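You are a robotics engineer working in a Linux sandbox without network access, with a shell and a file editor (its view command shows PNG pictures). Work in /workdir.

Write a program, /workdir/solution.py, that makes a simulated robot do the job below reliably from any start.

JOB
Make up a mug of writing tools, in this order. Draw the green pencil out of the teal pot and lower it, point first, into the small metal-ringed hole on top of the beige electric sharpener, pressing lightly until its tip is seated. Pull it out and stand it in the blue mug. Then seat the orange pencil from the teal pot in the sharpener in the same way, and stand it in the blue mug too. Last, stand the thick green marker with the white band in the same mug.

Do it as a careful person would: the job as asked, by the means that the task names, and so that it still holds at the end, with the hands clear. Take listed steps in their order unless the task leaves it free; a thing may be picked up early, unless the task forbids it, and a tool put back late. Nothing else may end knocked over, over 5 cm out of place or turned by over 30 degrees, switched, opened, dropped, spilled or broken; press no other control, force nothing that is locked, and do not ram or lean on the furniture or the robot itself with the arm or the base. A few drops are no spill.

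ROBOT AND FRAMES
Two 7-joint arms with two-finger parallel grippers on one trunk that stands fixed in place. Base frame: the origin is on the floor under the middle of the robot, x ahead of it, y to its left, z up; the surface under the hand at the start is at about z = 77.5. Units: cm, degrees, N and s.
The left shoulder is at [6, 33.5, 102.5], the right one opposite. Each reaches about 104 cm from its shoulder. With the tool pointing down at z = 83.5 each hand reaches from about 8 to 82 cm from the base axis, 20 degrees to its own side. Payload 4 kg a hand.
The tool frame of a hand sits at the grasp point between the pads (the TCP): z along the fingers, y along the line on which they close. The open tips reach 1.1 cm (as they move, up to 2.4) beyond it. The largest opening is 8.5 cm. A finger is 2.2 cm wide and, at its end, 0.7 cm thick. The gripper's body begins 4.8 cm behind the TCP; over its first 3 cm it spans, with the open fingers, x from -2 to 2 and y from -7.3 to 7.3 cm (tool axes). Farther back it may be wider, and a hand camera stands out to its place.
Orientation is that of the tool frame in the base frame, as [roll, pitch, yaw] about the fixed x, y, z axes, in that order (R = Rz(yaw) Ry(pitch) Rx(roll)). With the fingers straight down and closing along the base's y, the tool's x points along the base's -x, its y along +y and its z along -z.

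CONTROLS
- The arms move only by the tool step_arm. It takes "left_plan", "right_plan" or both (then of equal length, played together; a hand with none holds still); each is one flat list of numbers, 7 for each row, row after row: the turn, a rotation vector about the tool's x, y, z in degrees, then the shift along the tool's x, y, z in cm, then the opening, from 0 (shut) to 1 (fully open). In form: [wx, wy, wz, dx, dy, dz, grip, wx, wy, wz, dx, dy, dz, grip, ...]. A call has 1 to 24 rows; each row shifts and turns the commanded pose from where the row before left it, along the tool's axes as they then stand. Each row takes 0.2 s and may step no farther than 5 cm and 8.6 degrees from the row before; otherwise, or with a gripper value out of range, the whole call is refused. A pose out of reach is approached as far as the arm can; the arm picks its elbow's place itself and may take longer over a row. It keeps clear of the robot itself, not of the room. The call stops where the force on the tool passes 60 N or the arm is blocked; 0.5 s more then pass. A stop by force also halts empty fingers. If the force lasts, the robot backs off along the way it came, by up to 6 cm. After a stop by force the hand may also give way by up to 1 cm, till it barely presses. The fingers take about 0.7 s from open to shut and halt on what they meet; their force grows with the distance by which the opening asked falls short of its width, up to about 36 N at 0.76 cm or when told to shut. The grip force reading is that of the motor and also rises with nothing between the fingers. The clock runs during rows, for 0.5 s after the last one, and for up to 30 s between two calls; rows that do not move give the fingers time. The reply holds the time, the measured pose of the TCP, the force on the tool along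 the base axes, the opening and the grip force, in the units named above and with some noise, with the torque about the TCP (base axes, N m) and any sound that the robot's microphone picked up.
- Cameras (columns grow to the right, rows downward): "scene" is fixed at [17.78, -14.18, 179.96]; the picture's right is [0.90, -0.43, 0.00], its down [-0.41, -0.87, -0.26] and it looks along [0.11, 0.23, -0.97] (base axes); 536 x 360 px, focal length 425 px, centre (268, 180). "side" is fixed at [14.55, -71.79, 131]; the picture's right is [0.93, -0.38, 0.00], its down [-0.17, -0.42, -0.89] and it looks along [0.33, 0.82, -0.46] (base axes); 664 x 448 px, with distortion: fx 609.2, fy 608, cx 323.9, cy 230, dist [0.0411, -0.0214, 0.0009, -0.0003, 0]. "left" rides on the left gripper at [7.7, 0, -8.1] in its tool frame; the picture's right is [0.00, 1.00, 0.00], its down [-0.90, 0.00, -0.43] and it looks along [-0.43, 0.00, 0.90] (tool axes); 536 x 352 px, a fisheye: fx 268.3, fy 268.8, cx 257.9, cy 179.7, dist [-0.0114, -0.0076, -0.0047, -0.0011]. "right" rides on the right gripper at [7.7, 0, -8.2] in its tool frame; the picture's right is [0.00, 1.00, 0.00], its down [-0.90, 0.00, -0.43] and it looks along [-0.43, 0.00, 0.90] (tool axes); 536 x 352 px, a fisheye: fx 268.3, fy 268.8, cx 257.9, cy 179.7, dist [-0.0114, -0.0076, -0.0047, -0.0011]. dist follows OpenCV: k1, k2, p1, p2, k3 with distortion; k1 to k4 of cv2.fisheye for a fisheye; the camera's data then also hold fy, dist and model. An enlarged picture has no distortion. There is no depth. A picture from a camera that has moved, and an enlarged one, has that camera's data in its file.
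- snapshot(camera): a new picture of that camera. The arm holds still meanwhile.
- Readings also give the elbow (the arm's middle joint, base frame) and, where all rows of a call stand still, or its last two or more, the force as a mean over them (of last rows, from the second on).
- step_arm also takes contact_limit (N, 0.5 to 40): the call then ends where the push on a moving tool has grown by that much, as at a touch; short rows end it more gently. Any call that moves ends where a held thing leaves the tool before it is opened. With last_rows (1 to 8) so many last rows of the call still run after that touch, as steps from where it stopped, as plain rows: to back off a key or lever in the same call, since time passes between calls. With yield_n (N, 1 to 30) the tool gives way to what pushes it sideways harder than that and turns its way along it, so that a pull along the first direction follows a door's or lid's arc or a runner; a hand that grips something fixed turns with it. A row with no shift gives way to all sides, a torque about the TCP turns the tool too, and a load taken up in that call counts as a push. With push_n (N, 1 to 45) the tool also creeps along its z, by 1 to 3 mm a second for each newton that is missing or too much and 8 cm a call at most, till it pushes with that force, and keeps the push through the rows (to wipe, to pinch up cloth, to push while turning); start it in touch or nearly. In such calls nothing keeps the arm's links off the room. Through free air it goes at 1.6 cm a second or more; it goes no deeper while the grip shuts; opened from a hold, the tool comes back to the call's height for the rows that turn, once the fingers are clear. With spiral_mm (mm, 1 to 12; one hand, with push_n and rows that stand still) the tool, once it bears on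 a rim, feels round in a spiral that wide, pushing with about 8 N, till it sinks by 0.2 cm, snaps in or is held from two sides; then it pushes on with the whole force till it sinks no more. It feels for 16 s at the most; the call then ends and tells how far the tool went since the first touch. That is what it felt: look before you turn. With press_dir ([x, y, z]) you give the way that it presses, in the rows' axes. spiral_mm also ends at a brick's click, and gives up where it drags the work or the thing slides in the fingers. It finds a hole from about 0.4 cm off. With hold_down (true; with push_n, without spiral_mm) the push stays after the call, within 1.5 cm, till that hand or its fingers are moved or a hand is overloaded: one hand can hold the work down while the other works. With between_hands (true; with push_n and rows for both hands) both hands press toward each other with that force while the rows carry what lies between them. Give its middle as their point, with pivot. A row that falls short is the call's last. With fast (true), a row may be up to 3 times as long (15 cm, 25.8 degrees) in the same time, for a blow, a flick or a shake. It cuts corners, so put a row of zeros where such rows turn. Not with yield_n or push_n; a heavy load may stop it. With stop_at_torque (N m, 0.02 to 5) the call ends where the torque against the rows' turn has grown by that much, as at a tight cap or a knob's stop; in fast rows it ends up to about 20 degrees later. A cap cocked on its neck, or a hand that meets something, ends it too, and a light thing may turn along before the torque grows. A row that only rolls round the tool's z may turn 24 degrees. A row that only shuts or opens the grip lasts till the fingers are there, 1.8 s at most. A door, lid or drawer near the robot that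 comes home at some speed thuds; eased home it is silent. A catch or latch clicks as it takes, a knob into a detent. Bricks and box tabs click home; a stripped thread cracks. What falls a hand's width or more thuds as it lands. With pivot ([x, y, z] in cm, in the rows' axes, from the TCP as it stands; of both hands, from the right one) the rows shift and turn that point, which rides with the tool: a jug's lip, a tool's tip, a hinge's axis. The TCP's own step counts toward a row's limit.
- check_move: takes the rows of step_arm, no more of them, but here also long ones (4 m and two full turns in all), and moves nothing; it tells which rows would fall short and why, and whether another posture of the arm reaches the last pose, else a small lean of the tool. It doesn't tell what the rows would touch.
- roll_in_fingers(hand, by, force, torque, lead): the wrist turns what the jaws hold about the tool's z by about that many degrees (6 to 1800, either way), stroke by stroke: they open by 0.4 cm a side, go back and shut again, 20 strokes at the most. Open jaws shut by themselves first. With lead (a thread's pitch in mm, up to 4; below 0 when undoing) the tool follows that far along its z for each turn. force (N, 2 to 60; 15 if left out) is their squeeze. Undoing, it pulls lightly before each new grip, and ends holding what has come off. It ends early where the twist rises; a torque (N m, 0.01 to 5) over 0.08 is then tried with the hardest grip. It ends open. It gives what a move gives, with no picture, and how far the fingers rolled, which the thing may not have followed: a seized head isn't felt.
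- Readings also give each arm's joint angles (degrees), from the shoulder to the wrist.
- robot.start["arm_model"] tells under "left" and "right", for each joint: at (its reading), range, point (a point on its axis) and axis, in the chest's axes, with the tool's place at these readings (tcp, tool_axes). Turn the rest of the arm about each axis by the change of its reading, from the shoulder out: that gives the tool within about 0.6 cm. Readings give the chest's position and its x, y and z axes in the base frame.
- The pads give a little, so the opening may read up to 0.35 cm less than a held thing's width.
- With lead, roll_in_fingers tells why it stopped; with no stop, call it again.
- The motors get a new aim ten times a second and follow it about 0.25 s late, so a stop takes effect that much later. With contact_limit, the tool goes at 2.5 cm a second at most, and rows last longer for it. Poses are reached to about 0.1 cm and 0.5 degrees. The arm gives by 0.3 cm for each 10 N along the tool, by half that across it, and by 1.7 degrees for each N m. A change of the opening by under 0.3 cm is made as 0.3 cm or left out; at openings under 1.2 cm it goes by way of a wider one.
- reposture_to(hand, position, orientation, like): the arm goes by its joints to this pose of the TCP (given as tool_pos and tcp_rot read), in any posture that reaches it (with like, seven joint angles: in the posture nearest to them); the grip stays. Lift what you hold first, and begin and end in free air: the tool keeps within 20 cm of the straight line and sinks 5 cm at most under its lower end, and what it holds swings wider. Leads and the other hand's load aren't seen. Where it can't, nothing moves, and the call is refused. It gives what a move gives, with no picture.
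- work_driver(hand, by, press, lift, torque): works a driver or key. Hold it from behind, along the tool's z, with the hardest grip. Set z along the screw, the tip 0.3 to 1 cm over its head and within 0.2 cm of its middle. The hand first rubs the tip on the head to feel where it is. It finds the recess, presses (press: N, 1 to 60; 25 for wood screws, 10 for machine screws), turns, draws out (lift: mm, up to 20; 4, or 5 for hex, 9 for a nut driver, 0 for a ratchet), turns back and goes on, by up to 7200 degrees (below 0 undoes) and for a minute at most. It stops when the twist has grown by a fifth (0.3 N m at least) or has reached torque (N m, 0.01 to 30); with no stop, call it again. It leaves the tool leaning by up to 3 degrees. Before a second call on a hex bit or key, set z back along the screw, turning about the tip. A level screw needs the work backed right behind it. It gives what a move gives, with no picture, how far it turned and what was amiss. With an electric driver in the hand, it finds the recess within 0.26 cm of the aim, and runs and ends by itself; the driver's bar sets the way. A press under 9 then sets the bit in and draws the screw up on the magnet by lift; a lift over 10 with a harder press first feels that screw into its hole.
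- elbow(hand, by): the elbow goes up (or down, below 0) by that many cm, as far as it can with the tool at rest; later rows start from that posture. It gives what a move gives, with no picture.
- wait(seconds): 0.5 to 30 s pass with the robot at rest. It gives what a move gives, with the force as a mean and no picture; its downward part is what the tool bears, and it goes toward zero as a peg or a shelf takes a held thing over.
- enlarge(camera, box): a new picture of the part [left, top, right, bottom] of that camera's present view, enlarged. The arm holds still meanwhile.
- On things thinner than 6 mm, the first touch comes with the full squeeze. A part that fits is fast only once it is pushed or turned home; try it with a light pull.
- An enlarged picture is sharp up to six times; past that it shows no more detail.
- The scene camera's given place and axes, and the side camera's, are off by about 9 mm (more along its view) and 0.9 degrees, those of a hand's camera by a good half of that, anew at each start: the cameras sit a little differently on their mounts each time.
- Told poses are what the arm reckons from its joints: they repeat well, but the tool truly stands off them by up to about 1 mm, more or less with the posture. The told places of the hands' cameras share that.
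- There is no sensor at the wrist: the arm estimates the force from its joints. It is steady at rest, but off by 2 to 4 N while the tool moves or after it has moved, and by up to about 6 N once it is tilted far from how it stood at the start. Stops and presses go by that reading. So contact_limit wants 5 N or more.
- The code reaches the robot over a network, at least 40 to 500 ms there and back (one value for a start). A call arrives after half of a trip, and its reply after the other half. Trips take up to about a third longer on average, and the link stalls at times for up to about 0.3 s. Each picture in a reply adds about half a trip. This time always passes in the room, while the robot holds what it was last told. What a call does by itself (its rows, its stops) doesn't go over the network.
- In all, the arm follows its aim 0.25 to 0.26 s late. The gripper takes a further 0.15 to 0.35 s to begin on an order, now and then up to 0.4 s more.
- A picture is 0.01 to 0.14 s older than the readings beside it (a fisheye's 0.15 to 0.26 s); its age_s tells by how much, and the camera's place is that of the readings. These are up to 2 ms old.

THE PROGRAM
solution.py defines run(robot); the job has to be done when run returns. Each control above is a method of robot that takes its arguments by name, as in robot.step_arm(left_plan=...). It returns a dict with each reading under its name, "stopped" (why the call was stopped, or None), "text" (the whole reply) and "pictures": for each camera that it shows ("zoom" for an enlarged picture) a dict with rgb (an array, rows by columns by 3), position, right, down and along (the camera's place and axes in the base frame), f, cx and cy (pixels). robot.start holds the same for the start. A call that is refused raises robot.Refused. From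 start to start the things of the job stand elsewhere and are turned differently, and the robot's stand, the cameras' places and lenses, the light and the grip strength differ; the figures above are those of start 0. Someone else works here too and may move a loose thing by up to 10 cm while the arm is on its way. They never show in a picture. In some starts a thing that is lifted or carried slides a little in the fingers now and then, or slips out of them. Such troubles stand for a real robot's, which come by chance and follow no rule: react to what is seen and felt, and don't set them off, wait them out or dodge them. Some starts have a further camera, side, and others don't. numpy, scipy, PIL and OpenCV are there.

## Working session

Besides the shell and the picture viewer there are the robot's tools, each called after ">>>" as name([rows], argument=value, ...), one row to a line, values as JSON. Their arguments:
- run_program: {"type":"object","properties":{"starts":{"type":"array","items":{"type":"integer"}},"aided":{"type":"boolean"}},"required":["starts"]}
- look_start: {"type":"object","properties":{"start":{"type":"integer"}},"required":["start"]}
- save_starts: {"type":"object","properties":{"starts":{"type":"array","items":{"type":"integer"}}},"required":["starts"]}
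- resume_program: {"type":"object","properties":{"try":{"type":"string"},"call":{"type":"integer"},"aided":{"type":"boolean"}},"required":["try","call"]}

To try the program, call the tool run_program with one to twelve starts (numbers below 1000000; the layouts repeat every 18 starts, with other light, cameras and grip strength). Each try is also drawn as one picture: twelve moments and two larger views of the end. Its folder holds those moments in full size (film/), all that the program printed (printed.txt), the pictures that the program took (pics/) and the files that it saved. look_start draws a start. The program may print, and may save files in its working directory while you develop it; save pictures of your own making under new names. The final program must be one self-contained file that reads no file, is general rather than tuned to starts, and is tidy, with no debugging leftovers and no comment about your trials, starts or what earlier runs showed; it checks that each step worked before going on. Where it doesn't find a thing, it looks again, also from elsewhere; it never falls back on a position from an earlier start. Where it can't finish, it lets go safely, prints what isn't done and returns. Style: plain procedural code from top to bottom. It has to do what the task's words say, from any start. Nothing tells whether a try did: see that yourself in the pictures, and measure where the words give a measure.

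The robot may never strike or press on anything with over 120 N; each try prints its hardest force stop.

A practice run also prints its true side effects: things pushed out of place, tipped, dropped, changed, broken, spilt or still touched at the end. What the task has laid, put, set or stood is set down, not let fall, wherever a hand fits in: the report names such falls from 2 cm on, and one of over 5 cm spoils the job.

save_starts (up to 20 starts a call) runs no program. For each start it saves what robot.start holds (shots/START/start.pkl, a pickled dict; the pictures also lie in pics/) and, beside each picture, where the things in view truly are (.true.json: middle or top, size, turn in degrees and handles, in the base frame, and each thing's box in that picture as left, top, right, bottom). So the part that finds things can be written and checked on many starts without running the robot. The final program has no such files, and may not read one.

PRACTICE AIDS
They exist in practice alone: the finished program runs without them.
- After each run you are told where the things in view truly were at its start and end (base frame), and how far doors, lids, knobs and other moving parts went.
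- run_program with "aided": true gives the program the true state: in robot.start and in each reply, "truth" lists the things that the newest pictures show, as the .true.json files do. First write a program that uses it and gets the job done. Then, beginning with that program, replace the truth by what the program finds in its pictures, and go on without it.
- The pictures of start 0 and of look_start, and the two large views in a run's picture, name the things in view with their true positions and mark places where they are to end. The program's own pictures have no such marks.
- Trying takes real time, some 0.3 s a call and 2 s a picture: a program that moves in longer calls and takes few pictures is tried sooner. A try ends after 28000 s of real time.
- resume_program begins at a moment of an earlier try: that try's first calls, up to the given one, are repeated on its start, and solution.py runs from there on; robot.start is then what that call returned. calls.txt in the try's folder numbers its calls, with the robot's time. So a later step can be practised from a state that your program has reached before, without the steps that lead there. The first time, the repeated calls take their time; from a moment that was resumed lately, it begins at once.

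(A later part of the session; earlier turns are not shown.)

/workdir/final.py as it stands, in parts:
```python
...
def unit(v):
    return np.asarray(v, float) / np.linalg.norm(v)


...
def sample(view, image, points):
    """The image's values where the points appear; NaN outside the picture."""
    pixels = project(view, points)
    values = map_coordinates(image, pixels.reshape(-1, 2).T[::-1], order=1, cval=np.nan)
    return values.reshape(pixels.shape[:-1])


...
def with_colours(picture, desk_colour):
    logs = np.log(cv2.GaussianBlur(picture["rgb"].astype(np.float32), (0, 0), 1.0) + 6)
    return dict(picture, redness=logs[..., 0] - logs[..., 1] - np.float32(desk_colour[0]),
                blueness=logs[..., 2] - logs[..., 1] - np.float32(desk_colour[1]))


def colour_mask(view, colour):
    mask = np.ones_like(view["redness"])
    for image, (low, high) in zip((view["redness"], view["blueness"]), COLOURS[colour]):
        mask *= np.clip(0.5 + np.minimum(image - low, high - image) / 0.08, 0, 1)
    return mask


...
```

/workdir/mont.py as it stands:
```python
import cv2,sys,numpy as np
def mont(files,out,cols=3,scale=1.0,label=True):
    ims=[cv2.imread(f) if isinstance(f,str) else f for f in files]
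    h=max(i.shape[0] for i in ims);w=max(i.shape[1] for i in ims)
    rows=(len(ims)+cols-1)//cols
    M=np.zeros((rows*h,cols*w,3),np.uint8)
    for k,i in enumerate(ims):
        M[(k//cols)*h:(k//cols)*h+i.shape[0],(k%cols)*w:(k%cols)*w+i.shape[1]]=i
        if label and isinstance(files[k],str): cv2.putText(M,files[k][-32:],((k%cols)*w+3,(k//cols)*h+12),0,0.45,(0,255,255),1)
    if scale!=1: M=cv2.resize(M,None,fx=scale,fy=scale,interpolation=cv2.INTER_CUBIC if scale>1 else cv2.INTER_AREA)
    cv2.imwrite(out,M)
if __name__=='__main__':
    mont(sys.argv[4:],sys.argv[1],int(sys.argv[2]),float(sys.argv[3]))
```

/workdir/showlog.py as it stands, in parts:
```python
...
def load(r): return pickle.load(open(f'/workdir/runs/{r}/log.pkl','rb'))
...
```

```bash
cd /workdir && cut -c1-170 runs/005_start5/dev.txt | head -230
```

```text
 mv l 17 [ 41.98  66.04 118.5 ] az-40 t0 [-59  30 -38  45  19 109 161] w 8.51 t 4.0 
 search_for_cup pot [ 43.37 -15.28 112.71]
   mv r 9 [ 41.49 -19.43 111.75] az-114 t10 [ -17   46 -101   76   47  117  175] w 8.51 t 6.6 
   look 0 right
   -> find_cup [[36.09 -0.87 87.5 ] 0.98]
   unreachable right [ 36.78  -3.19 109.04]
   unreachable right [ 36.15  -3.29 109.04]
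   unreachable right [ 37.35  -2.94 109.04]
   mv r 43 [ 36.68  -3.25 109.05] az-72 t10 [  39   21  -17   75   14   92 -128] w 8.51 t 18.1 
   look 1 right
   -> find_cup [[35.96 -0.26 87.5 ] 0.99]
 calibrate_camera
   mv r 6 [ 35.21  -1.99 109.08] az-115 t8 [  42   22   -9   72    6   95 -163] w 8.51 t 21.0 
   look 2 right
   -> find_cup [[35.94 -0.14 87.5 ] 1.14]
   mv r 5 [ 34.49  -5.11 100.47] az72 t25 [  23    3   -9  118  -24   42 -124] w 8.51 t 23.9 
   look 3 right
   -> find_cup [[35.73 -0.21 87.5 ] 1.12]
   mv r 6 [ 38.43  -7.87 111.71] az108 t5 [  21   13  -17   80   -1   86 -110] w 8.51 t 27.0 
   look 4 right
   -> find_cup [[36.01 -0.39 87.5 ] 1.06]
   mv r 7 [ 41.54  -3.74 101.32] az149 t25 [ 11  34 -25  75  -9  85 -64] w 8.51 t 30.2 
   look 5 right
   -> find_cup [[36.3  -0.18 87.5 ] 1.05]
   mv r 5 [ 36.1   -0.39 103.39] az-23 t8 [ 36  20 -23  87  16  74 -85] w 8.51 t 32.9 
   look 6 right
   -> find_cup [[36.08 -0.21 87.5 ] 1.03]
   -> fit_mount [[ 0.12 -0.2  -0.12 -0.16 -0.36 -0.01] 0.02]
   -> fit_mount [[ 0.12 -0.2  -0.12 -0.16 -0.36 -0.01] 0.02]
   -> fit_mount [[ 0.12 -0.2  -0.12 -0.16 -0.36 -0.01] 0.02]
 search_for_ring [68.   0.  77.5]
   mv r 13 [ 62.78 -13.31 108.37] az69 t10 [  14   37   -3   47   -6   89 -128] w 8.51 t 39.5 
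   look 7 right
   -> find_ring [[69.93  1.66 87.6 ] 0.62]
   mv r 4 [ 69.67 -11.17 105.18] az89 t20 [   8   54  -10   24  -12   97 -106] w 8.51 t 42.5 
   look 8 right
   -> find_ring [[70.02  1.75 87.6 ] 0.76]
 search_for_cup mug [36.01 24.77 87.5 ]
   mv r 14 [ 37.94  15.32 110.56] az-21 t0 [  54   40   -7   37    5  103 -136] w 8.51 t 47.1 
   look 9 right
   -> find_cup [[30.73 11.81 87.  ] 0.79]
   mv r 3 [ 32.03   9.71 108.46] az-58 t10 [  59   31   -9   59   13   96 -125] w 8.51 t 49.9 
   look 10 right
   -> find_cup [[30.71 11.61 87.  ] 0.93]
 bring_to_mug green pencil {'marker'}
   locate green pencil [pot] [36.01 -0.23 87.5 ]
     inspect pot 0
       mv r 8 [ 33.24  -6.98 106.52] az68 t12 [  41    2    2  102   -7   65 -148] w 8.51 t 53.3 
       look 11 right
       -> find_cup [[36.05 -0.37 87.5 ] 1.20]
       mv r 6 [ 37.35  -4.05 107.81] az153 t0 [  41   16   -2   82    0   82 -115] w 8.51 t 56.2 
       look 12 right
       -> find_cup [[36.05 -0.19 87.5 ] 0.99]
       mv r 6 [ 42.16  -4.1  106.63] az147 t12 [ 26  25  -9  72  -7  88 -65] w 8.51 t 59.2 
       look 13 right
       -> find_cup [[36.23 -0.19 87.5 ] 1.10]
     -> inspect [[view view view] [[39.92  2.81 94.88] [31.31 -0.01 94.92] [34.54 -4.49 94.95] [39.86 -2.81 94.94]]]
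        pencils [36.11 -0.25 87.5 ] [array([3.8, 3.1, 7.7]), array([-4.8,  0.2,  7.7]), array([-1.6, -4.2,  7.8]), array([ 3.8, -2.6,  7.7]), array([-1.5,  4.8,  7.7])]
     -> find_standing [[37.42 -1.22 77.89] [ 0.14 -0.09  0.99]]
   -> locate [pot [[37.42 -1.22 77.89] [ 0.14 -0.09  0.99]]]
   draw_out green pencil [[37.42 -1.22 77.89] [ 0.14 -0.09  0.99]]
     mv r 2 [ 42.16  -4.1  106.63] az147 t12 [ 26  25  -8  72  -7  88 -66] w 3.59 t 62.0 
     mv r 7 [41.86 -5.43 99.16] az128 t41 [  8  32  -8  88 -34  80 -63] w 3.59 t 64.0 
     look 14 right
     -> seen_aside [0.08 view [[38.91 -2.05 87.75] [39.65 -2.62 93.47]]]
     mv r 16 [39.44 -2.56 92.46] az128 t41 [ 11  36  -9  96 -36  68 -59] w 3.59 t 69.0 
     close_on green pencil [[37.42 -1.22 77.89] [ 0.14 -0.09  0.99]] [9.00 13.50]
       mv r 2 [39.44 -2.56 92.47] az128 t41 [ 11  36  -9  96 -36  68 -59] w 0.78 t 70.5 
       look 15 right
       -> seen_aside [0.03 view [[38.7  -2.1  87.27] [39.27 -2.43 91.11]]]
     mv r 9 [ 41.26  -3.57 104.3 ] az127 t41 [ 10  29  -8  83 -34  85 -68] w 0.78 t 74.0 
   seat_in_sharpener
     go_to_sharpener
       mv r 15 [ 68.99  -0.51 107.48] az63 t32 [  21   40    8   52  -31   68 -125] w 0.78 t 77.6 
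       mv l 20 [ 54.14   9.07 106.7 ] az-23 t35 [-15  16 -54 101  32  37 149] w 8.51 t 83.0 
       measure_at_ring
         look 16 right
         look 17 left
         -> find_ring [[69.98  2.04 87.6 ] 0.63]
         -> find_ring [[70.37  1.52 87.6 ] 0.83]
          grip [ 7.47 -0.02 12.17] [-30.07   0.41 -48.77] tip-ring [-0.96 -2.44  5.55] ring [69.98  2.04 87.6 ]
     -> go_to_sharpener 63.87
     line_up 63.87
       mv r 5 [ 70.03   1.99 103.33] az64 t32 [  23   44    8   52  -31   64 -126] w 0.78 t 88.0 
       measure_at_ring
         look 18 right
         look 19 left
         -> find_ring [[69.98  2.07 87.6 ] 0.60]
         -> find_ring [[70.38  1.52 87.6 ] 0.84]
          grip [ 7.53 -0.01 12.38] [-29.93   0.34 -48.86] tip-ring [0.04 0.04 1.25] ring [69.98  2.07 87.6 ]
       mv r 3 [ 70.02   1.87 102.69] az64 t32 [  23   44    8   53  -32   63 -125] w 0.78 t 91.5 
       mv r 1 [ 70.03   2.   102.74] az64 t32 [  23   44    8   53  -31   63 -125] w 0.78 t 92.2 
       mv r 1 [ 69.94   1.85 102.6 ] az64 t32 [  23   44    8   54  -32   63 -125] w 0.78 t 93.0 
       mv r 1 [ 70.03   1.84 102.76] az64 t32 [  23   44    8   53  -32   63 -125] w 0.78 t 93.8 
       measure_at_ring
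         look 20 right
         look 21 left
         -> find_ring [[69.98  2.06 87.6 ] 0.61]
         -> find_ring [[70.38  1.54 87.6 ] 0.83]
          grip [ 7.53 -0.01 12.35] [-29.89   0.38 -48.88] tip-ring [0.03 0.03 0.7 ] ring [69.98  2.06 87.6 ]
     press_home
       mv r 16 [ 70.02   1.95 101.24] az64 t32 [  23   44    7   55  -32   61 -124] w 0.78 t 99.9 
       mv r 12 [69.98  1.96 97.75] az65 t32 [  22   45    6   59  -33   56 -121] w 0.78 t 102.8 
       -> upward_force -0.28
       mv r 3 [70.    1.93 97.55] az64 t32 [  22   46    6   60  -33   56 -121] w 0.78 t 105.0 
       -> upward_force -1.16
       mv r 3 [70.04  1.96 97.34] az64 t32 [  22   46    6   60  -33   56 -121] w 0.78 t 107.3 
       -> upward_force 0.30
       mv r 3 [69.96  1.95 97.13] az64 t32 [  22   46    6   60  -33   55 -120] w 0.78 t 109.5 
       -> upward_force -0.46
       mv r 3 [69.97  1.94 97.11] az64 t32 [  22   46    6   60  -33   55 -120] w 0.78 t 111.7 
       -> upward_force 2.11
       mv r 3 [69.93  1.99 97.11] az64 t32 [  22   46    6   60  -33   55 -120] w 0.67 t 113.9 
       -> upward_force 5.02
       -> upward_force 5.05
     -> press_home True
     mv r 9 [ 69.99   1.88 103.57] az64 t32 [  23   44    8   52  -31   64 -126] w 0.67 t 119.3 
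     measure_at_ring
       look 22 right
       look 23 left
       -> find_ring [[69.99  2.07 87.6 ] 0.62]
       -> find_ring [[70.37  1.52 87.6 ] 0.84]
        grip [ 7.44 -0.11 12.27] [-29.82   0.63 -48.92] tip-ring [ 0.07 -0.05  1.56] ring [69.99  2.07 87.6 ]
   mv l 20 [ 42.36  66.04 118.29] az-131 t0 [-58  31 -39  44  20 110 161] w 8.51 t 127.0 
   stand_in mug
     mv r 16 [ 34.09  13.11 112.78] az160 t37 [ 38  45 -10  36 -29 114 -87] w 0.67 t 131.3 
     look 24 right
     -> seen_aside [0.08 view [[ 32.13  12.19 100.01] [ 32.93  12.56 105.44]]]
     -> grip_is_unchanged True
     mv r 7 [ 34.12  13.05 103.61] az160 t37 [ 37  45  -9  53 -27  99 -78] w 0.67 t 136.6 
     look 25 right
     -> find_cup [[30.43 11.76 87.  ] 1.03]
     -> cup_shift [-0.27  0.15  0.  ]
     mv r 1 [ 33.91  13.27 103.64] az160 t37 [ 37  45  -9  53 -27  99 -78] w 0.67 t 138.7 
     mv r 21 [33.85 13.28 93.36] az160 t37 [ 37  49  -9  64 -26  86 -70] w 0.67 t 143.5 
     mv r 8 [33.88 13.32 92.56] az160 t37 [ 37  50  -9  64 -26  85 -70] w 0.67 t 145.9 stopped in row 8 (right hand): the force on the tool changed by as much as was aske
     look 26 right
     -> find_cup [[30.66 11.81 87.  ] 0.86]
     -> cup_shift [0.23 0.04 0.  ]
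     mv r 2 [33.89 13.31 92.56] az160 t37 [ 37  50  -9  64 -26  85 -70] w 2.41 t 148.4 
     mv r 10 [ 36.57  13.   101.65] az160 t38 [ 36  49  -9  49 -27 100 -76] w 2.41 t 150.9 
   locate green pencil [mug] [30.66 11.81 87.  ]
     inspect mug 0
       mv r 10 [ 29.57   4.65 106.12] az81 t13 [  61   11    8   93   -8   65 -149] w 2.41 t 153.7 
       look 27 right
       -> find_cup [[30.63 11.6  87.  ] 0.93]
       mv r 6 [ 32.67   8.38 107.23] az-72 t0 [  59   25    2   69   -1   86 -115] w 2.41 t 156.8 
       look 28 right
       -> find_cup [[30.7  11.67 87.  ] 0.81]
       mv r 6 [ 37.56   9.44 106.1 ] az162 t12 [ 43  35  -8  56  -7  93 -68] w 2.41 t 159.8 
       look 29 right
       -> find_cup [[30.63 11.78 87.  ] 0.94]
     -> inspect [[view view view] [[34.51  4.65 94.96] [35.42 13.44 94.85]]]
        pencils [30.66 11.69 87.  ] [array([4.8, 1.7, 8.2])]
     -> find_standing [[31.43 12.4  78.05] [0.23 0.06 0.97]]
   -> locate [mug [[31.43 12.4  78.05] [0.23 0.06 0.97]]]
 -> bring_to_mug True
 bring_to_mug orange pencil {'green pencil', 'marker'}
   locate orange pencil [pot] [36.11 -0.25 87.5 ]
     inspect pot 0
       mv r 13 [ 33.38  -6.93 106.49] az69 t12 [  46    2    8  102   -7   65 -148] w 2.41 t 164.2 
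       look 30 right
       -> find_cup [[35.74 -0.06 87.5 ] 1.28]
       mv r 6 [ 37.29  -4.12 107.79] az36 t0 [  46   16    4   82   -1   82 -114] w 2.41 t 167.1 
       look 31 right
       -> find_cup [[36.05 -0.2  87.5 ] 1.17]
       mv r 6 [ 42.23  -4.12 106.6 ] az148 t12 [ 30  25  -3  72 -10  88 -64] w 2.41 t 170.1 
       look 32 right
       -> find_cup [[36.27 -0.27 87.5 ] 1.10]
     -> inspect [[view view view] [[31.33  0.02 94.96] [34.54 -4.5  94.99] [39.93  2.79 94.9 ]]]
        pencils [36.02 -0.18 87.5 ] [array([-4.7,  0.2,  7.8]), array([-1.5, -4.3,  7.8]), array([3.9, 3. , 7.7])]
     -> find_standing [[37.54  0.9  77.88] [0.14 0.11 0.98]]
   -> locate [pot [[37.54  0.9  77.88] [0.14 0.11 0.98]]]
   draw_out orange pencil [[37.54  0.9  77.88] [0.14 0.11 0.98]]
     mv r 2 [ 42.21  -4.13 106.63] az148 t12 [ 30  25  -2  72 -10  88 -64] w 3.59 t 172.7 
     mv r 9 [40.97  0.65 99.77] az114 t28 [ 29  24   3  92 -32  67 -98] w 3.59 t 175.1 
     look 33 right
     -> seen_aside [0.08 view [[38.85  2.   87.73] [39.66  2.65 93.54]]]
     mv r 16 [39.6   2.58 92.49] az113 t28 [ 30  29   1  99 -35  54 -93] w 3.59 t 180.1 
     close_on orange pencil [[37.54  0.9  77.88] [0.14 0.11 0.98]] [9.00 13.50]
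       mv r 2 [39.55  2.61 92.49] az113 t28 [ 30  29   1  99 -36  54 -93] w 0.67 t 181.8 
       look 34 right
       -> seen_aside [0.10 view [[38.65  1.88 86.76] [39.32  2.38 91.08]]]
     mv r 8 [ 41.25   3.85 104.28] az113 t28 [  32   24    3   83  -31   72 -105] w 0.67 t 185.2 
   seat_in_sharpener
     go_to_sharpener
       mv r 15 [ 68.91  -0.05 107.41] az65 t32 [  23   40   12   51  -34   69 -124] w 0.67 t 188.8 
       mv l 20 [ 53.91   9.32 106.53] az-24 t35 [-15  16 -54 102  32  37 150] w 8.51 t 194.1 
       measure_at_ring
         look 35 right
         look 36 left
         -> find_ring [[69.95  2.06 87.6 ] 0.68]
         -> find_ring [[70.38  1.54 87.6 ] 0.82]
          grip [ 7.53  0.01 12.31] [-30.09   0.32 -48.76] tip-ring [-1.   -1.91  5.28] ring [69.95  2.06 87.6 ]
     -> go_to_sharpener 64.09
     line_up 64.09
       mv r 5 [ 70.04   2.02 103.51] az64 t32 [  24   44   11   52  -34   65 -124] w 0.67 t 198.8 
       measure_at_ring
         look 37 right
         look 38 left
         -> find_ring [[69.99  2.05 87.6 ] 0.64]
         -> find_ring [[70.39  1.54 87.6 ] 0.84]
          grip [ 7.59 -0.03 12.42] [-30.12   0.32 -48.74] tip-ring [0.05 0.08 1.35] ring [69.99  2.05 87.6 ]
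       mv r 3 [ 69.97   1.92 102.8 ] az64 t32 [  24   44   11   53  -34   64 -124] w 0.67 t 202.5 
       measure_at_ring
         look 39 right
         look 40 left
         -> find_ring [[69.96  2.03 87.6 ] 0.61]
         -> find_ring [[70.39  1.54 87.6 ] 0.78]
          grip [ 7.67 -0.04 12.44] [-30.19   0.31 -48.69] tip-ring [-0.02 -0.02  0.56] ring [69.96  2.03 87.6 ]
     press_home
       mv r 16 [ 69.97   1.92 101.27] az64 t32 [  24   44   11   55  -35   62 -122] w 0.67 t 208.6 
       mv r 12 [69.93  1.92 97.87] az64 t32 [  25   45   12   60  -37   58 -119] w 0.67 t 211.6 
       -> upward_force -0.26
       mv r 3 [69.96  1.93 97.64] az64 t32 [  25   46   12   60  -37   57 -119] w 0.67 t 213.8 
       -> upward_force 0.11
       mv r 3 [69.95  1.93 97.44] az64 t32 [  25   46   12   60  -37   57 -118] w 0.67 t 216.0 
       -> upward_force -0.30
       mv r 3 [69.97  1.93 97.21] az64 t32 [  25   46   11   60  -37   57 -118] w 0.67 t 218.2 
       -> upward_force 0.16
       mv r 3 [69.98  1.91 97.13] az64 t32 [  24   46   11   60  -37   57 -118] w 0.67 t 220.4 
       -> upward_force 2.65
       mv r 3 [69.97  1.9  97.13] az64 t32 [  24   46   11   60  -38   56 -118] w 0.67 t 222.6 
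       -> upward_force 4.91
       -> upward_force 4.91
     -> press_home True
     mv r 9 [ 69.96   1.89 103.75] az64 t32 [  25   44   13   52  -35   66 -124] w 0.67 t 228.1 
     measure_at_ring
       look 41 right
       look 42 left
```

View /workdir/runs/005_start5/film.png

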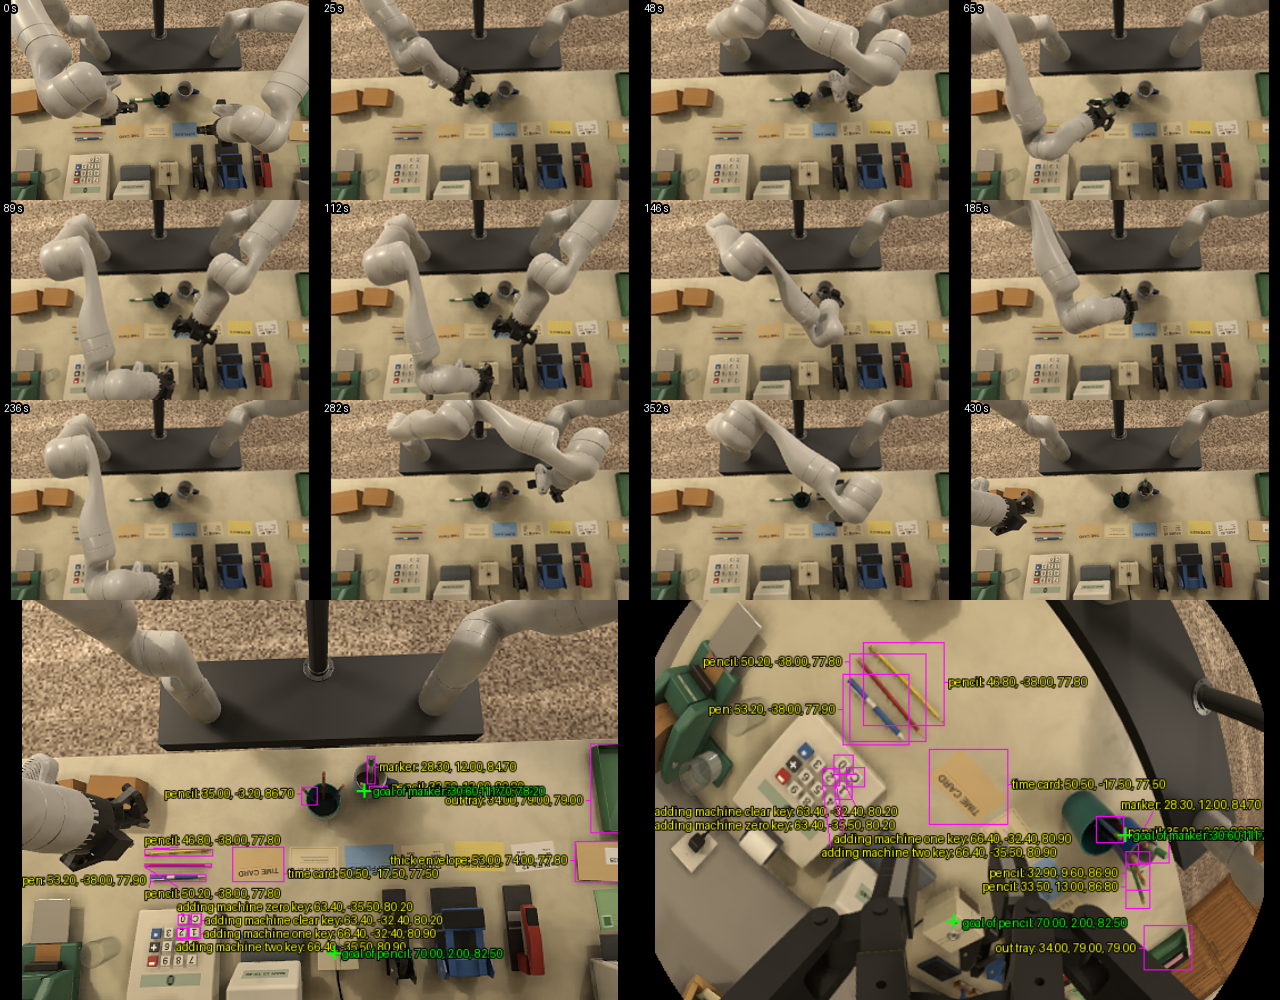

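```bash
cd /workdir && cut -c1-150 runs/005_start5/dev.txt | tail -n +231 | grep -v -E "look [0-9]|find_cup|find_ring"; cat > sv.py <<'E'
import pickle,sys,cv2,numpy as np
from mont import mont
V=pickle.load(open(f'/workdir/runs/{sys.argv[1]}/views.pkl','rb'))
idx=[]
for a in sys.argv[4:]:
    idx+=list(range(int(a.split('-')[0]),min(len(V)-1,int(a.split('-')[-1]))+1))
ims=[]
for i in idx:
    im=V[i][1]['rgb'][:,:,::-1].copy();cv2.putText(im,f'{i} {V[i][0]}',(3,26),0,0.9,(0,255,255),2);ims.append(im)
mont(ims,'v/a.png',int(sys.argv[2]),float(sys.argv[3]))
E
python3 sv.py 005_start5 6 0.45 0 2-6 14-16 18 19 24-26 43-70
```

```text
        grip [ 7.59 -0.04 12.48] [-30.19   0.35 -48.69] tip-ring [-0.01 -0.03  1.56] ring [69.97  2.08 87.6 ]
   mv l 20 [ 42.08  65.97 118.41] az140 t0 [-58  30 -38  45  19 109 161] w 8.51 t 235.8 
   stand_in mug
     mv r 16 [ 33.38   8.95 113.  ] az137 t41 [ 29  28  -8  68 -36  92 -79] w 0.67 t 240.0 
     -> seen_aside [0.07 view [[31.68 10.39 99.57] [ 32.38   9.8  105.4 ]]]
     -> grip_is_unchanged True
     mv r 6 [ 33.43   9.04 103.93] az137 t41 [ 29  31  -8  80 -36  80 -70] w 0.67 t 245.3 
     -> cup_shift [-0.16  0.09  0.  ]
     mv r 1 [ 33.4    9.15 103.93] az137 t41 [ 29  31  -8  80 -36  80 -70] w 0.67 t 247.6 
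     mv r 21 [33.28  9.17 93.55] az137 t41 [ 28  38  -9  89 -38  67 -60] w 0.67 t 252.3 
     mv r 7 [33.34  9.18 92.77] az137 t41 [ 28  39  -9  90 -38  66 -59] w 0.67 t 254.3 
     -> cup_shift [0.16 0.04 0.  ]
     mv r 2 [33.34  9.18 92.77] az137 t41 [ 28  39  -9  90 -38  66 -59] w 2.41 t 257.2 
     mv r 10 [ 35.48   6.95 101.6 ] az137 t41 [ 26  33  -8  82 -36  80 -65] w 2.41 t 259.7 
   locate orange pencil [mug] [30.65 11.82 87.  ]
     inspect mug 0
       mv r 9 [ 29.59   4.63 106.1 ] az80 t12 [  58   11    5   93   -7   66 -150] w 2.41 t 262.1 
       mv r 6 [ 32.64   8.42 107.3 ] az-103 t0 [  58   25    2   69   -1   86 -115] w 2.41 t 265.1 
       mv r 6 [ 37.52   9.48 106.12] az161 t12 [ 43  35  -8  57  -7  93 -68] w 2.41 t 268.2 
     -> inspect [[view view view] [[34.1   8.47 95.06] [34.21  4.43 95.  ] [35.43 13.44 94.83]]]
        pencils [30.64 11.69 87.  ] [array([ 3.5, -3.2,  8.4]), array([4.8, 1.8, 8.1])]
     -> find_standing None
     mv r 9 [ 31.5    7.39 111.72] az-78 t10 [  66   29    8   56    3  102 -137] w 2.41 t 271.8 
     -> find_lying None
     mv r 2 [ 35.65  10.48 111.79] az-81 t10 [  63   38    9   40    1  110 -135] w 2.41 t 274.0 
     -> find_lying None
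     mv r 9 [ 34.05 -14.57 111.71] az-101 t10 [  52    8   16   86    4   94 -137] w 2.41 t 277.5 
     -> find_lying None
     mv r 14 [ 35.94  25.79 108.42] az94 t10 [  62   48    7   27  -11   97 -146] w 2.41 t 282.2 
     -> find_lying None
     mv r 11 [ 58.81   2.2  108.36] az64 t10 [  36   41   13   40  -15   91 -143] w 2.41 t 286.2 
     -> find_lying None
     mv r 7 [ 60.49 -18.46 110.47] az152 t0 [  21   38   17   43  -10  101 -128] w 2.41 t 289.7 
     -> find_lying None
     mv r 13 [ 59.55  18.41 102.09] az76 t30 [  38   46    5   49  -26   64 -131] w 2.41 t 294.1 
     -> find_lying None
     mv r 22 [ 31.2  -37.67 112.01] az-143 t10 [  22   -3   24   97    8   94 -142] w 2.41 t 300.4 
     -> find_lying None
     mv r 11 [ 61.4  -37.85 111.63] az-143 t10 [   4   46   25   27  -11  117 -131] w 2.41 t 305.2 
     -> find_lying None
     mv r 17 [ 41.18   6.13 109.38] az155 t5 [ 44  32  -4  55  -2  95 -75] w 2.41 t 310.4 
     -> find_lying None
     mv r 2 [ 45.29   8.78 109.57] az151 t5 [ 43  40  -3  39  -3 102 -77] w 2.41 t 312.7 
     -> find_lying None
     mv r 10 [ 42.47 -19.26 109.54] az129 t5 [ 21  12   5  84  -6  86 -66] w 2.41 t 316.7 
     -> find_lying None
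     mv r 14 [ 51.46  19.19 100.32] az128 t45 [ 29  63  -7  27 -38  94 -86] w 2.41 t 321.3 
     -> find_lying None
     mv r 11 [ 69.05  -8.55 100.29] az100 t35 [  6  56   0  34 -35  92 -86] w 2.41 t 326.1 
     -> find_lying None
     mv r 7 [ 63.24 -21.9  109.58] az82 t5 [  14   39   16   42  -15   99 -103] w 2.41 t 329.3 
     -> find_lying None
     mv r 13 [ 34.32 -46.99 109.66] az84 t5 [ -7   2  25  96  -5  85 -60] w 2.41 t 333.6 
     -> find_lying None
     mv r 11 [ 64.68 -46.89 109.54] az95 t5 [-11  48  21  25 -21 110 -72] w 2.41 t 338.5 
     -> find_lying None
     inspect mug 18
       mv r 21 [ 31.8    4.57 105.98] az98 t12 [  51   14    2   88  -10   70 -127] w 2.41 t 344.6 
       mv r 6 [ 33.57   9.13 107.26] az-67 t0 [ 56  27  -1  66   1  87 -98] w 2.41 t 347.5 
       mv r 6 [ 37.98  11.54 106.03] az179 t12 [ 45  41 -11  46  -3 101 -54] w 2.41 t 350.6 
     -> inspect [[view view view] [[34.22  4.44 95.06] [35.44 13.41 94.97] [34.1   8.44 95.17]]]
        pencils [30.69 11.66 87.  ] [array([4.8, 1.7, 8.3]), array([ 3.4, -3.2,  8.5])]
     -> find_standing [[31.24 10.64 78.26] [ 0.17 -0.13  0.98]]
   -> locate [mug [[31.24 10.64 78.26] [ 0.17 -0.13  0.98]]]
 -> bring_to_mug True
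 bring_to_mug marker {'green pencil', 'orange pencil', 'marker'}
   locate marker [] [36.02 -0.18 87.5 ]
     mv r 13 [ 35.74  -4.79 111.84] az-93 t10 [  56   19   12   71    3   98 -136] w 2.41 t 355.1 
     -> find_lying [[ 34.12 -10.28  78.25] [-0. -1.  0.]]
     mv r 5 [ 34.53 -12.72 100.43] az-82 t10 [  51   12   11  102    7   72 -124] w 2.41 t 358.2 
     -> find_lying [[ 34.22 -10.18  78.25] [-0. -1.  0.]]
   -> locate [None [[34.22 -3.68 78.25] [-0. -1.  0.]]]
   take_lying marker [[34.22 -3.68 78.25] [-0. -1.  0.]]
     mv r 2 [ 34.54 -12.67 100.47] az-82 t10 [  51   12   11  102    7   72 -124] w 4.07 t 361.0 
     mv r 28 [ 34.21 -16.08  86.09] az90 t45 [  1  31  16 137 -70  56 167] w 4.07 t 367.8 
     -> find_lying [[ 34.32 -10.08  78.25] [-0. -1.  0.]]
     mv r 11 [ 34.37 -15.95  81.02] az90 t45 [-16  41  -8 137 -76  40 175] w 4.07 t 371.9 
     mv r 6 [ 34.42 -15.96  80.04] az90 t45 [-24  45 -19 136 -76  32 175] w 4.07 t 373.6 
     close_on marker [[34.32 -3.58 78.25] [-0. -1.  0.]] [1.00 7.00]
       mv r 2 [ 34.42 -15.95  80.06] az90 t45 [-24  45 -19 136 -76  32 175] w 1.59 t 375.0 
       -> seen_aside [0.14 view [[34.28 -4.58 78.25] [34.41 -9.68 78.25]]]
     mv r 4 [ 34.32 -17.52  81.57] az90 t45 [-26  42 -17 136 -69  35 170] w 1.59 t 377.5 
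   mv l 1 [ 42.01  65.93 118.52] az140 t0 [-58  30 -38  45  19 109 161] w 8.51 t 378.3 
   stand_in mug
     mv r 30 [ 27.24  10.85 110.77] az63 t46 [101  -5  33 117  16  22 176] w 1.59 t 386.7 
     -> seen_aside [0.15 view [[29.76 11.97 98.98] [ 28.85  12.25 104.6 ]]]
     -> grip_is_unchanged True
     mv r 7 [ 27.24  10.86 101.69] az63 t45 [ 12  11 -60 126  81  13 113] w 1.59 t 392.8 
     -> cup_shift [-0.09  0.15  0.  ]
     mv r 1 [ 27.28  11.04 101.69] az62 t46 [ 14  11 -58 126  84  13 108] w 1.59 t 394.7 
     mv r 21 [27.18 11.14 91.44] az62 t46 [ 22  35 -60 136 129  40  69] w 1.59 t 399.5 
     mv r 8 [27.15 11.02 90.31] az62 t46 [ 23  37 -60 136 131  43  68] w 1.59 t 401.6 
     -> cup_shift [-0.02  0.04  0.  ]
     mv r 2 [27.15 11.02 90.3 ] az62 t46 [ 23  37 -60 136 131  43  67] w 3.15 t 404.1 
     mv r 10 [25.1   9.49 99.47] az62 t46 [ 16  11 -59 132 104  16  86] w 3.15 t 406.7 
   locate marker [mug] [30.57 11.86 87.  ]
     inspect mug 0
       mv r 6 [ 29.46   4.69 106.09] az82 t12 [   9   56 -112   91   60   97  151] w 3.15 t 411.2 
       unreachable right [ 32.62   8.46 107.28]
       unreachable right [ 31.67   8.04 107.28]
       unreachable right [ 33.43   9.11 107.28]
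       mv r 43 [ 32.61   8.47 107.28] az122 t0 [  41   28  -28   68   13   87 -125] w 3.15 t 422.4 
       mv r 6 [ 37.48   9.5  106.11] az163 t12 [ 30  39 -39  56  12  94 -81] w 3.15 t 425.4 
     -> inspect [[view view view] [[34.07  8.47 95.05] [34.2   4.42 94.97] [35.43 13.42 94.92]]]
        pencils [30.61 11.68 87.  ] [array([ 3.5, -3.2,  8.3]), array([4.8, 1.7, 8.2])]
     -> marker_stands_in True
   -> locate [mug None]
 -> bring_to_mug True
 mv r 15 [ 45.12 -30.01 118.35] az122 t0 [  -3   12   -9   68    2  100 -136] w 3.15 t 430.3 
```

View /workdir/v/a.png

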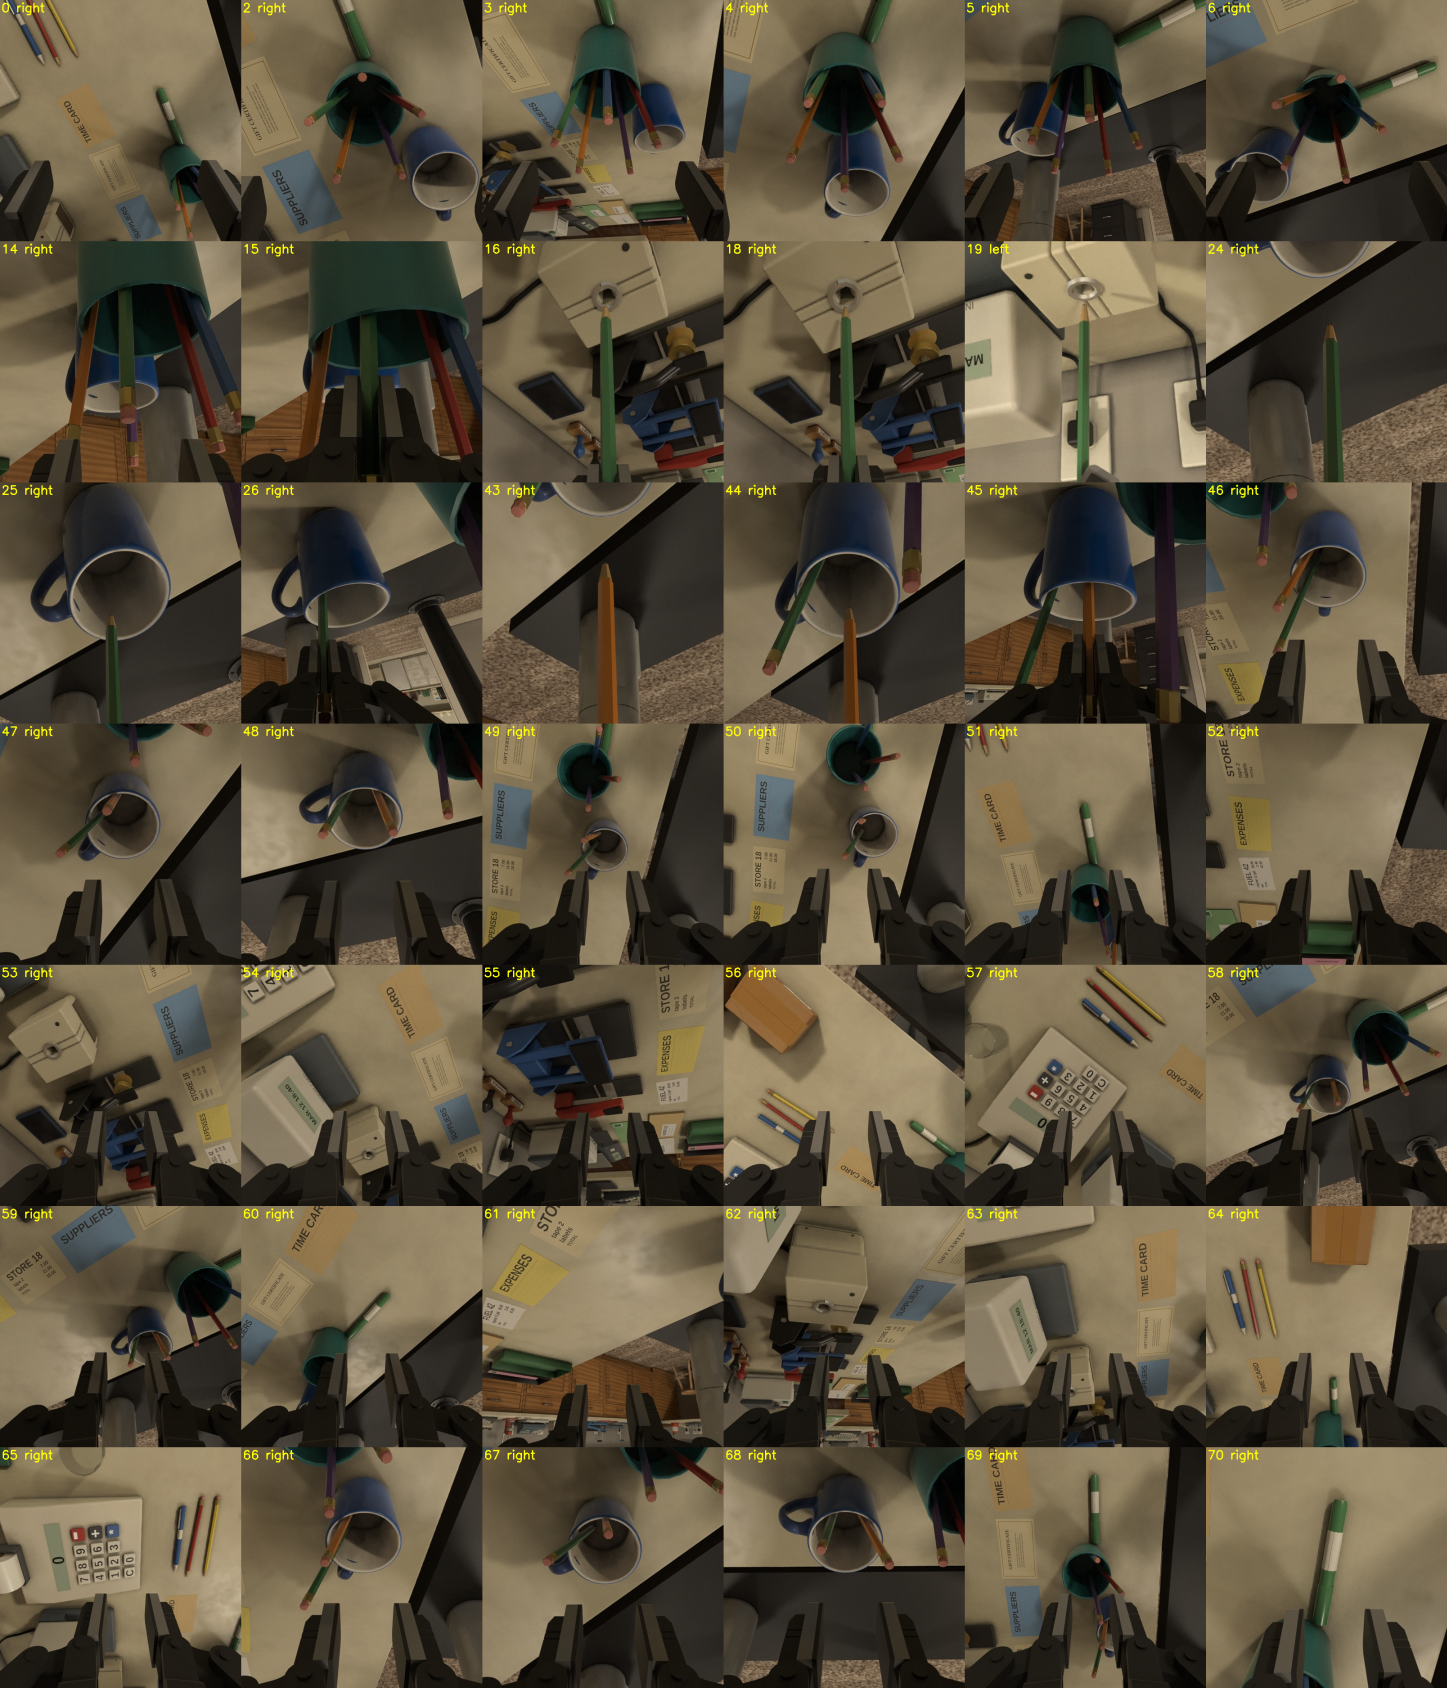

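```bash
cd /workdir && cat > dv.py <<'E'
import pickle,time,sys
from mont import mont
exec(open('/workdir/final.py').read())
np.set_printoptions(precision=2,suppress=True,linewidth=170)
def views(run):
    V=pickle.load(open(f'/workdir/runs/{run}/views.pkl','rb'))
    return [dict(with_colours(v,dc),hand=h,pose=p,held=hd,world=w) for h,v,dc,p,hd,w in V]
def overlay(v,colour):
    im=v['rgb'][:,:,::-1].copy();m=colour_mask(v,colour);return np.hstack([im,cv2.cvtColor((m*255).astype(np.uint8),cv2.COLOR_GRAY2BGR)])
E
python3 - <<'E'
from dv import *
V=views('005_start5');vs=V[46:49]
top=np.array([34.1,8.47,95.06]);up=unit([0.17,-0.13,0.98])
pts=top-up*np.arange(2.5,9,0.7)[:,None]
for v in vs+V[66:69]:
    print(sample(v,v['redness'],pts),sample(v,v['blueness'],pts))
mont([overlay(v,'orange') for v in vs+[V[33],V[43],V[56]]],'v/a.png',2,0.7)
E
```

```text
[0.42 0.41 0.41 0.41 0.42 0.42 0.41 0.41 0.41 0.39] [-0.66 -0.64 -0.61 -0.61 -0.58 -0.6  -0.57 -0.54 -0.52 -0.46]
[0.14 0.09 0.2  0.24 0.24 0.24 0.24 0.25 0.24 0.23] [-0.14 -0.13 -0.11 -0.13 -0.1  -0.09 -0.09 -0.09 -0.09 -0.07]
[0.37 0.38 0.38 0.37 0.35 0.34 0.33 0.33 0.3  0.31] [-0.42 -0.39 -0.39 -0.36 -0.33 -0.3  -0.27 -0.23 -0.19 -0.15]
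[0.37 0.37 0.36 0.37 0.38 0.38 0.37 0.36 0.35 0.31] [-0.45 -0.44 -0.45 -0.43 -0.44 -0.43 -0.39 -0.37 -0.34 -0.25]
[0.37 0.3  0.18 0.12 0.16 0.22 0.26 0.26 0.27 0.26] [ 0.03 -0.07 -0.17 -0.2  -0.16 -0.14 -0.14 -0.14 -0.14 -0.14]
[0.42 0.42 0.4  0.4  0.38 0.37 0.37 0.36 0.35 0.33] [-0.54 -0.51 -0.5  -0.49 -0.42 -0.43 -0.38 -0.35 -0.29 -0.28]
```

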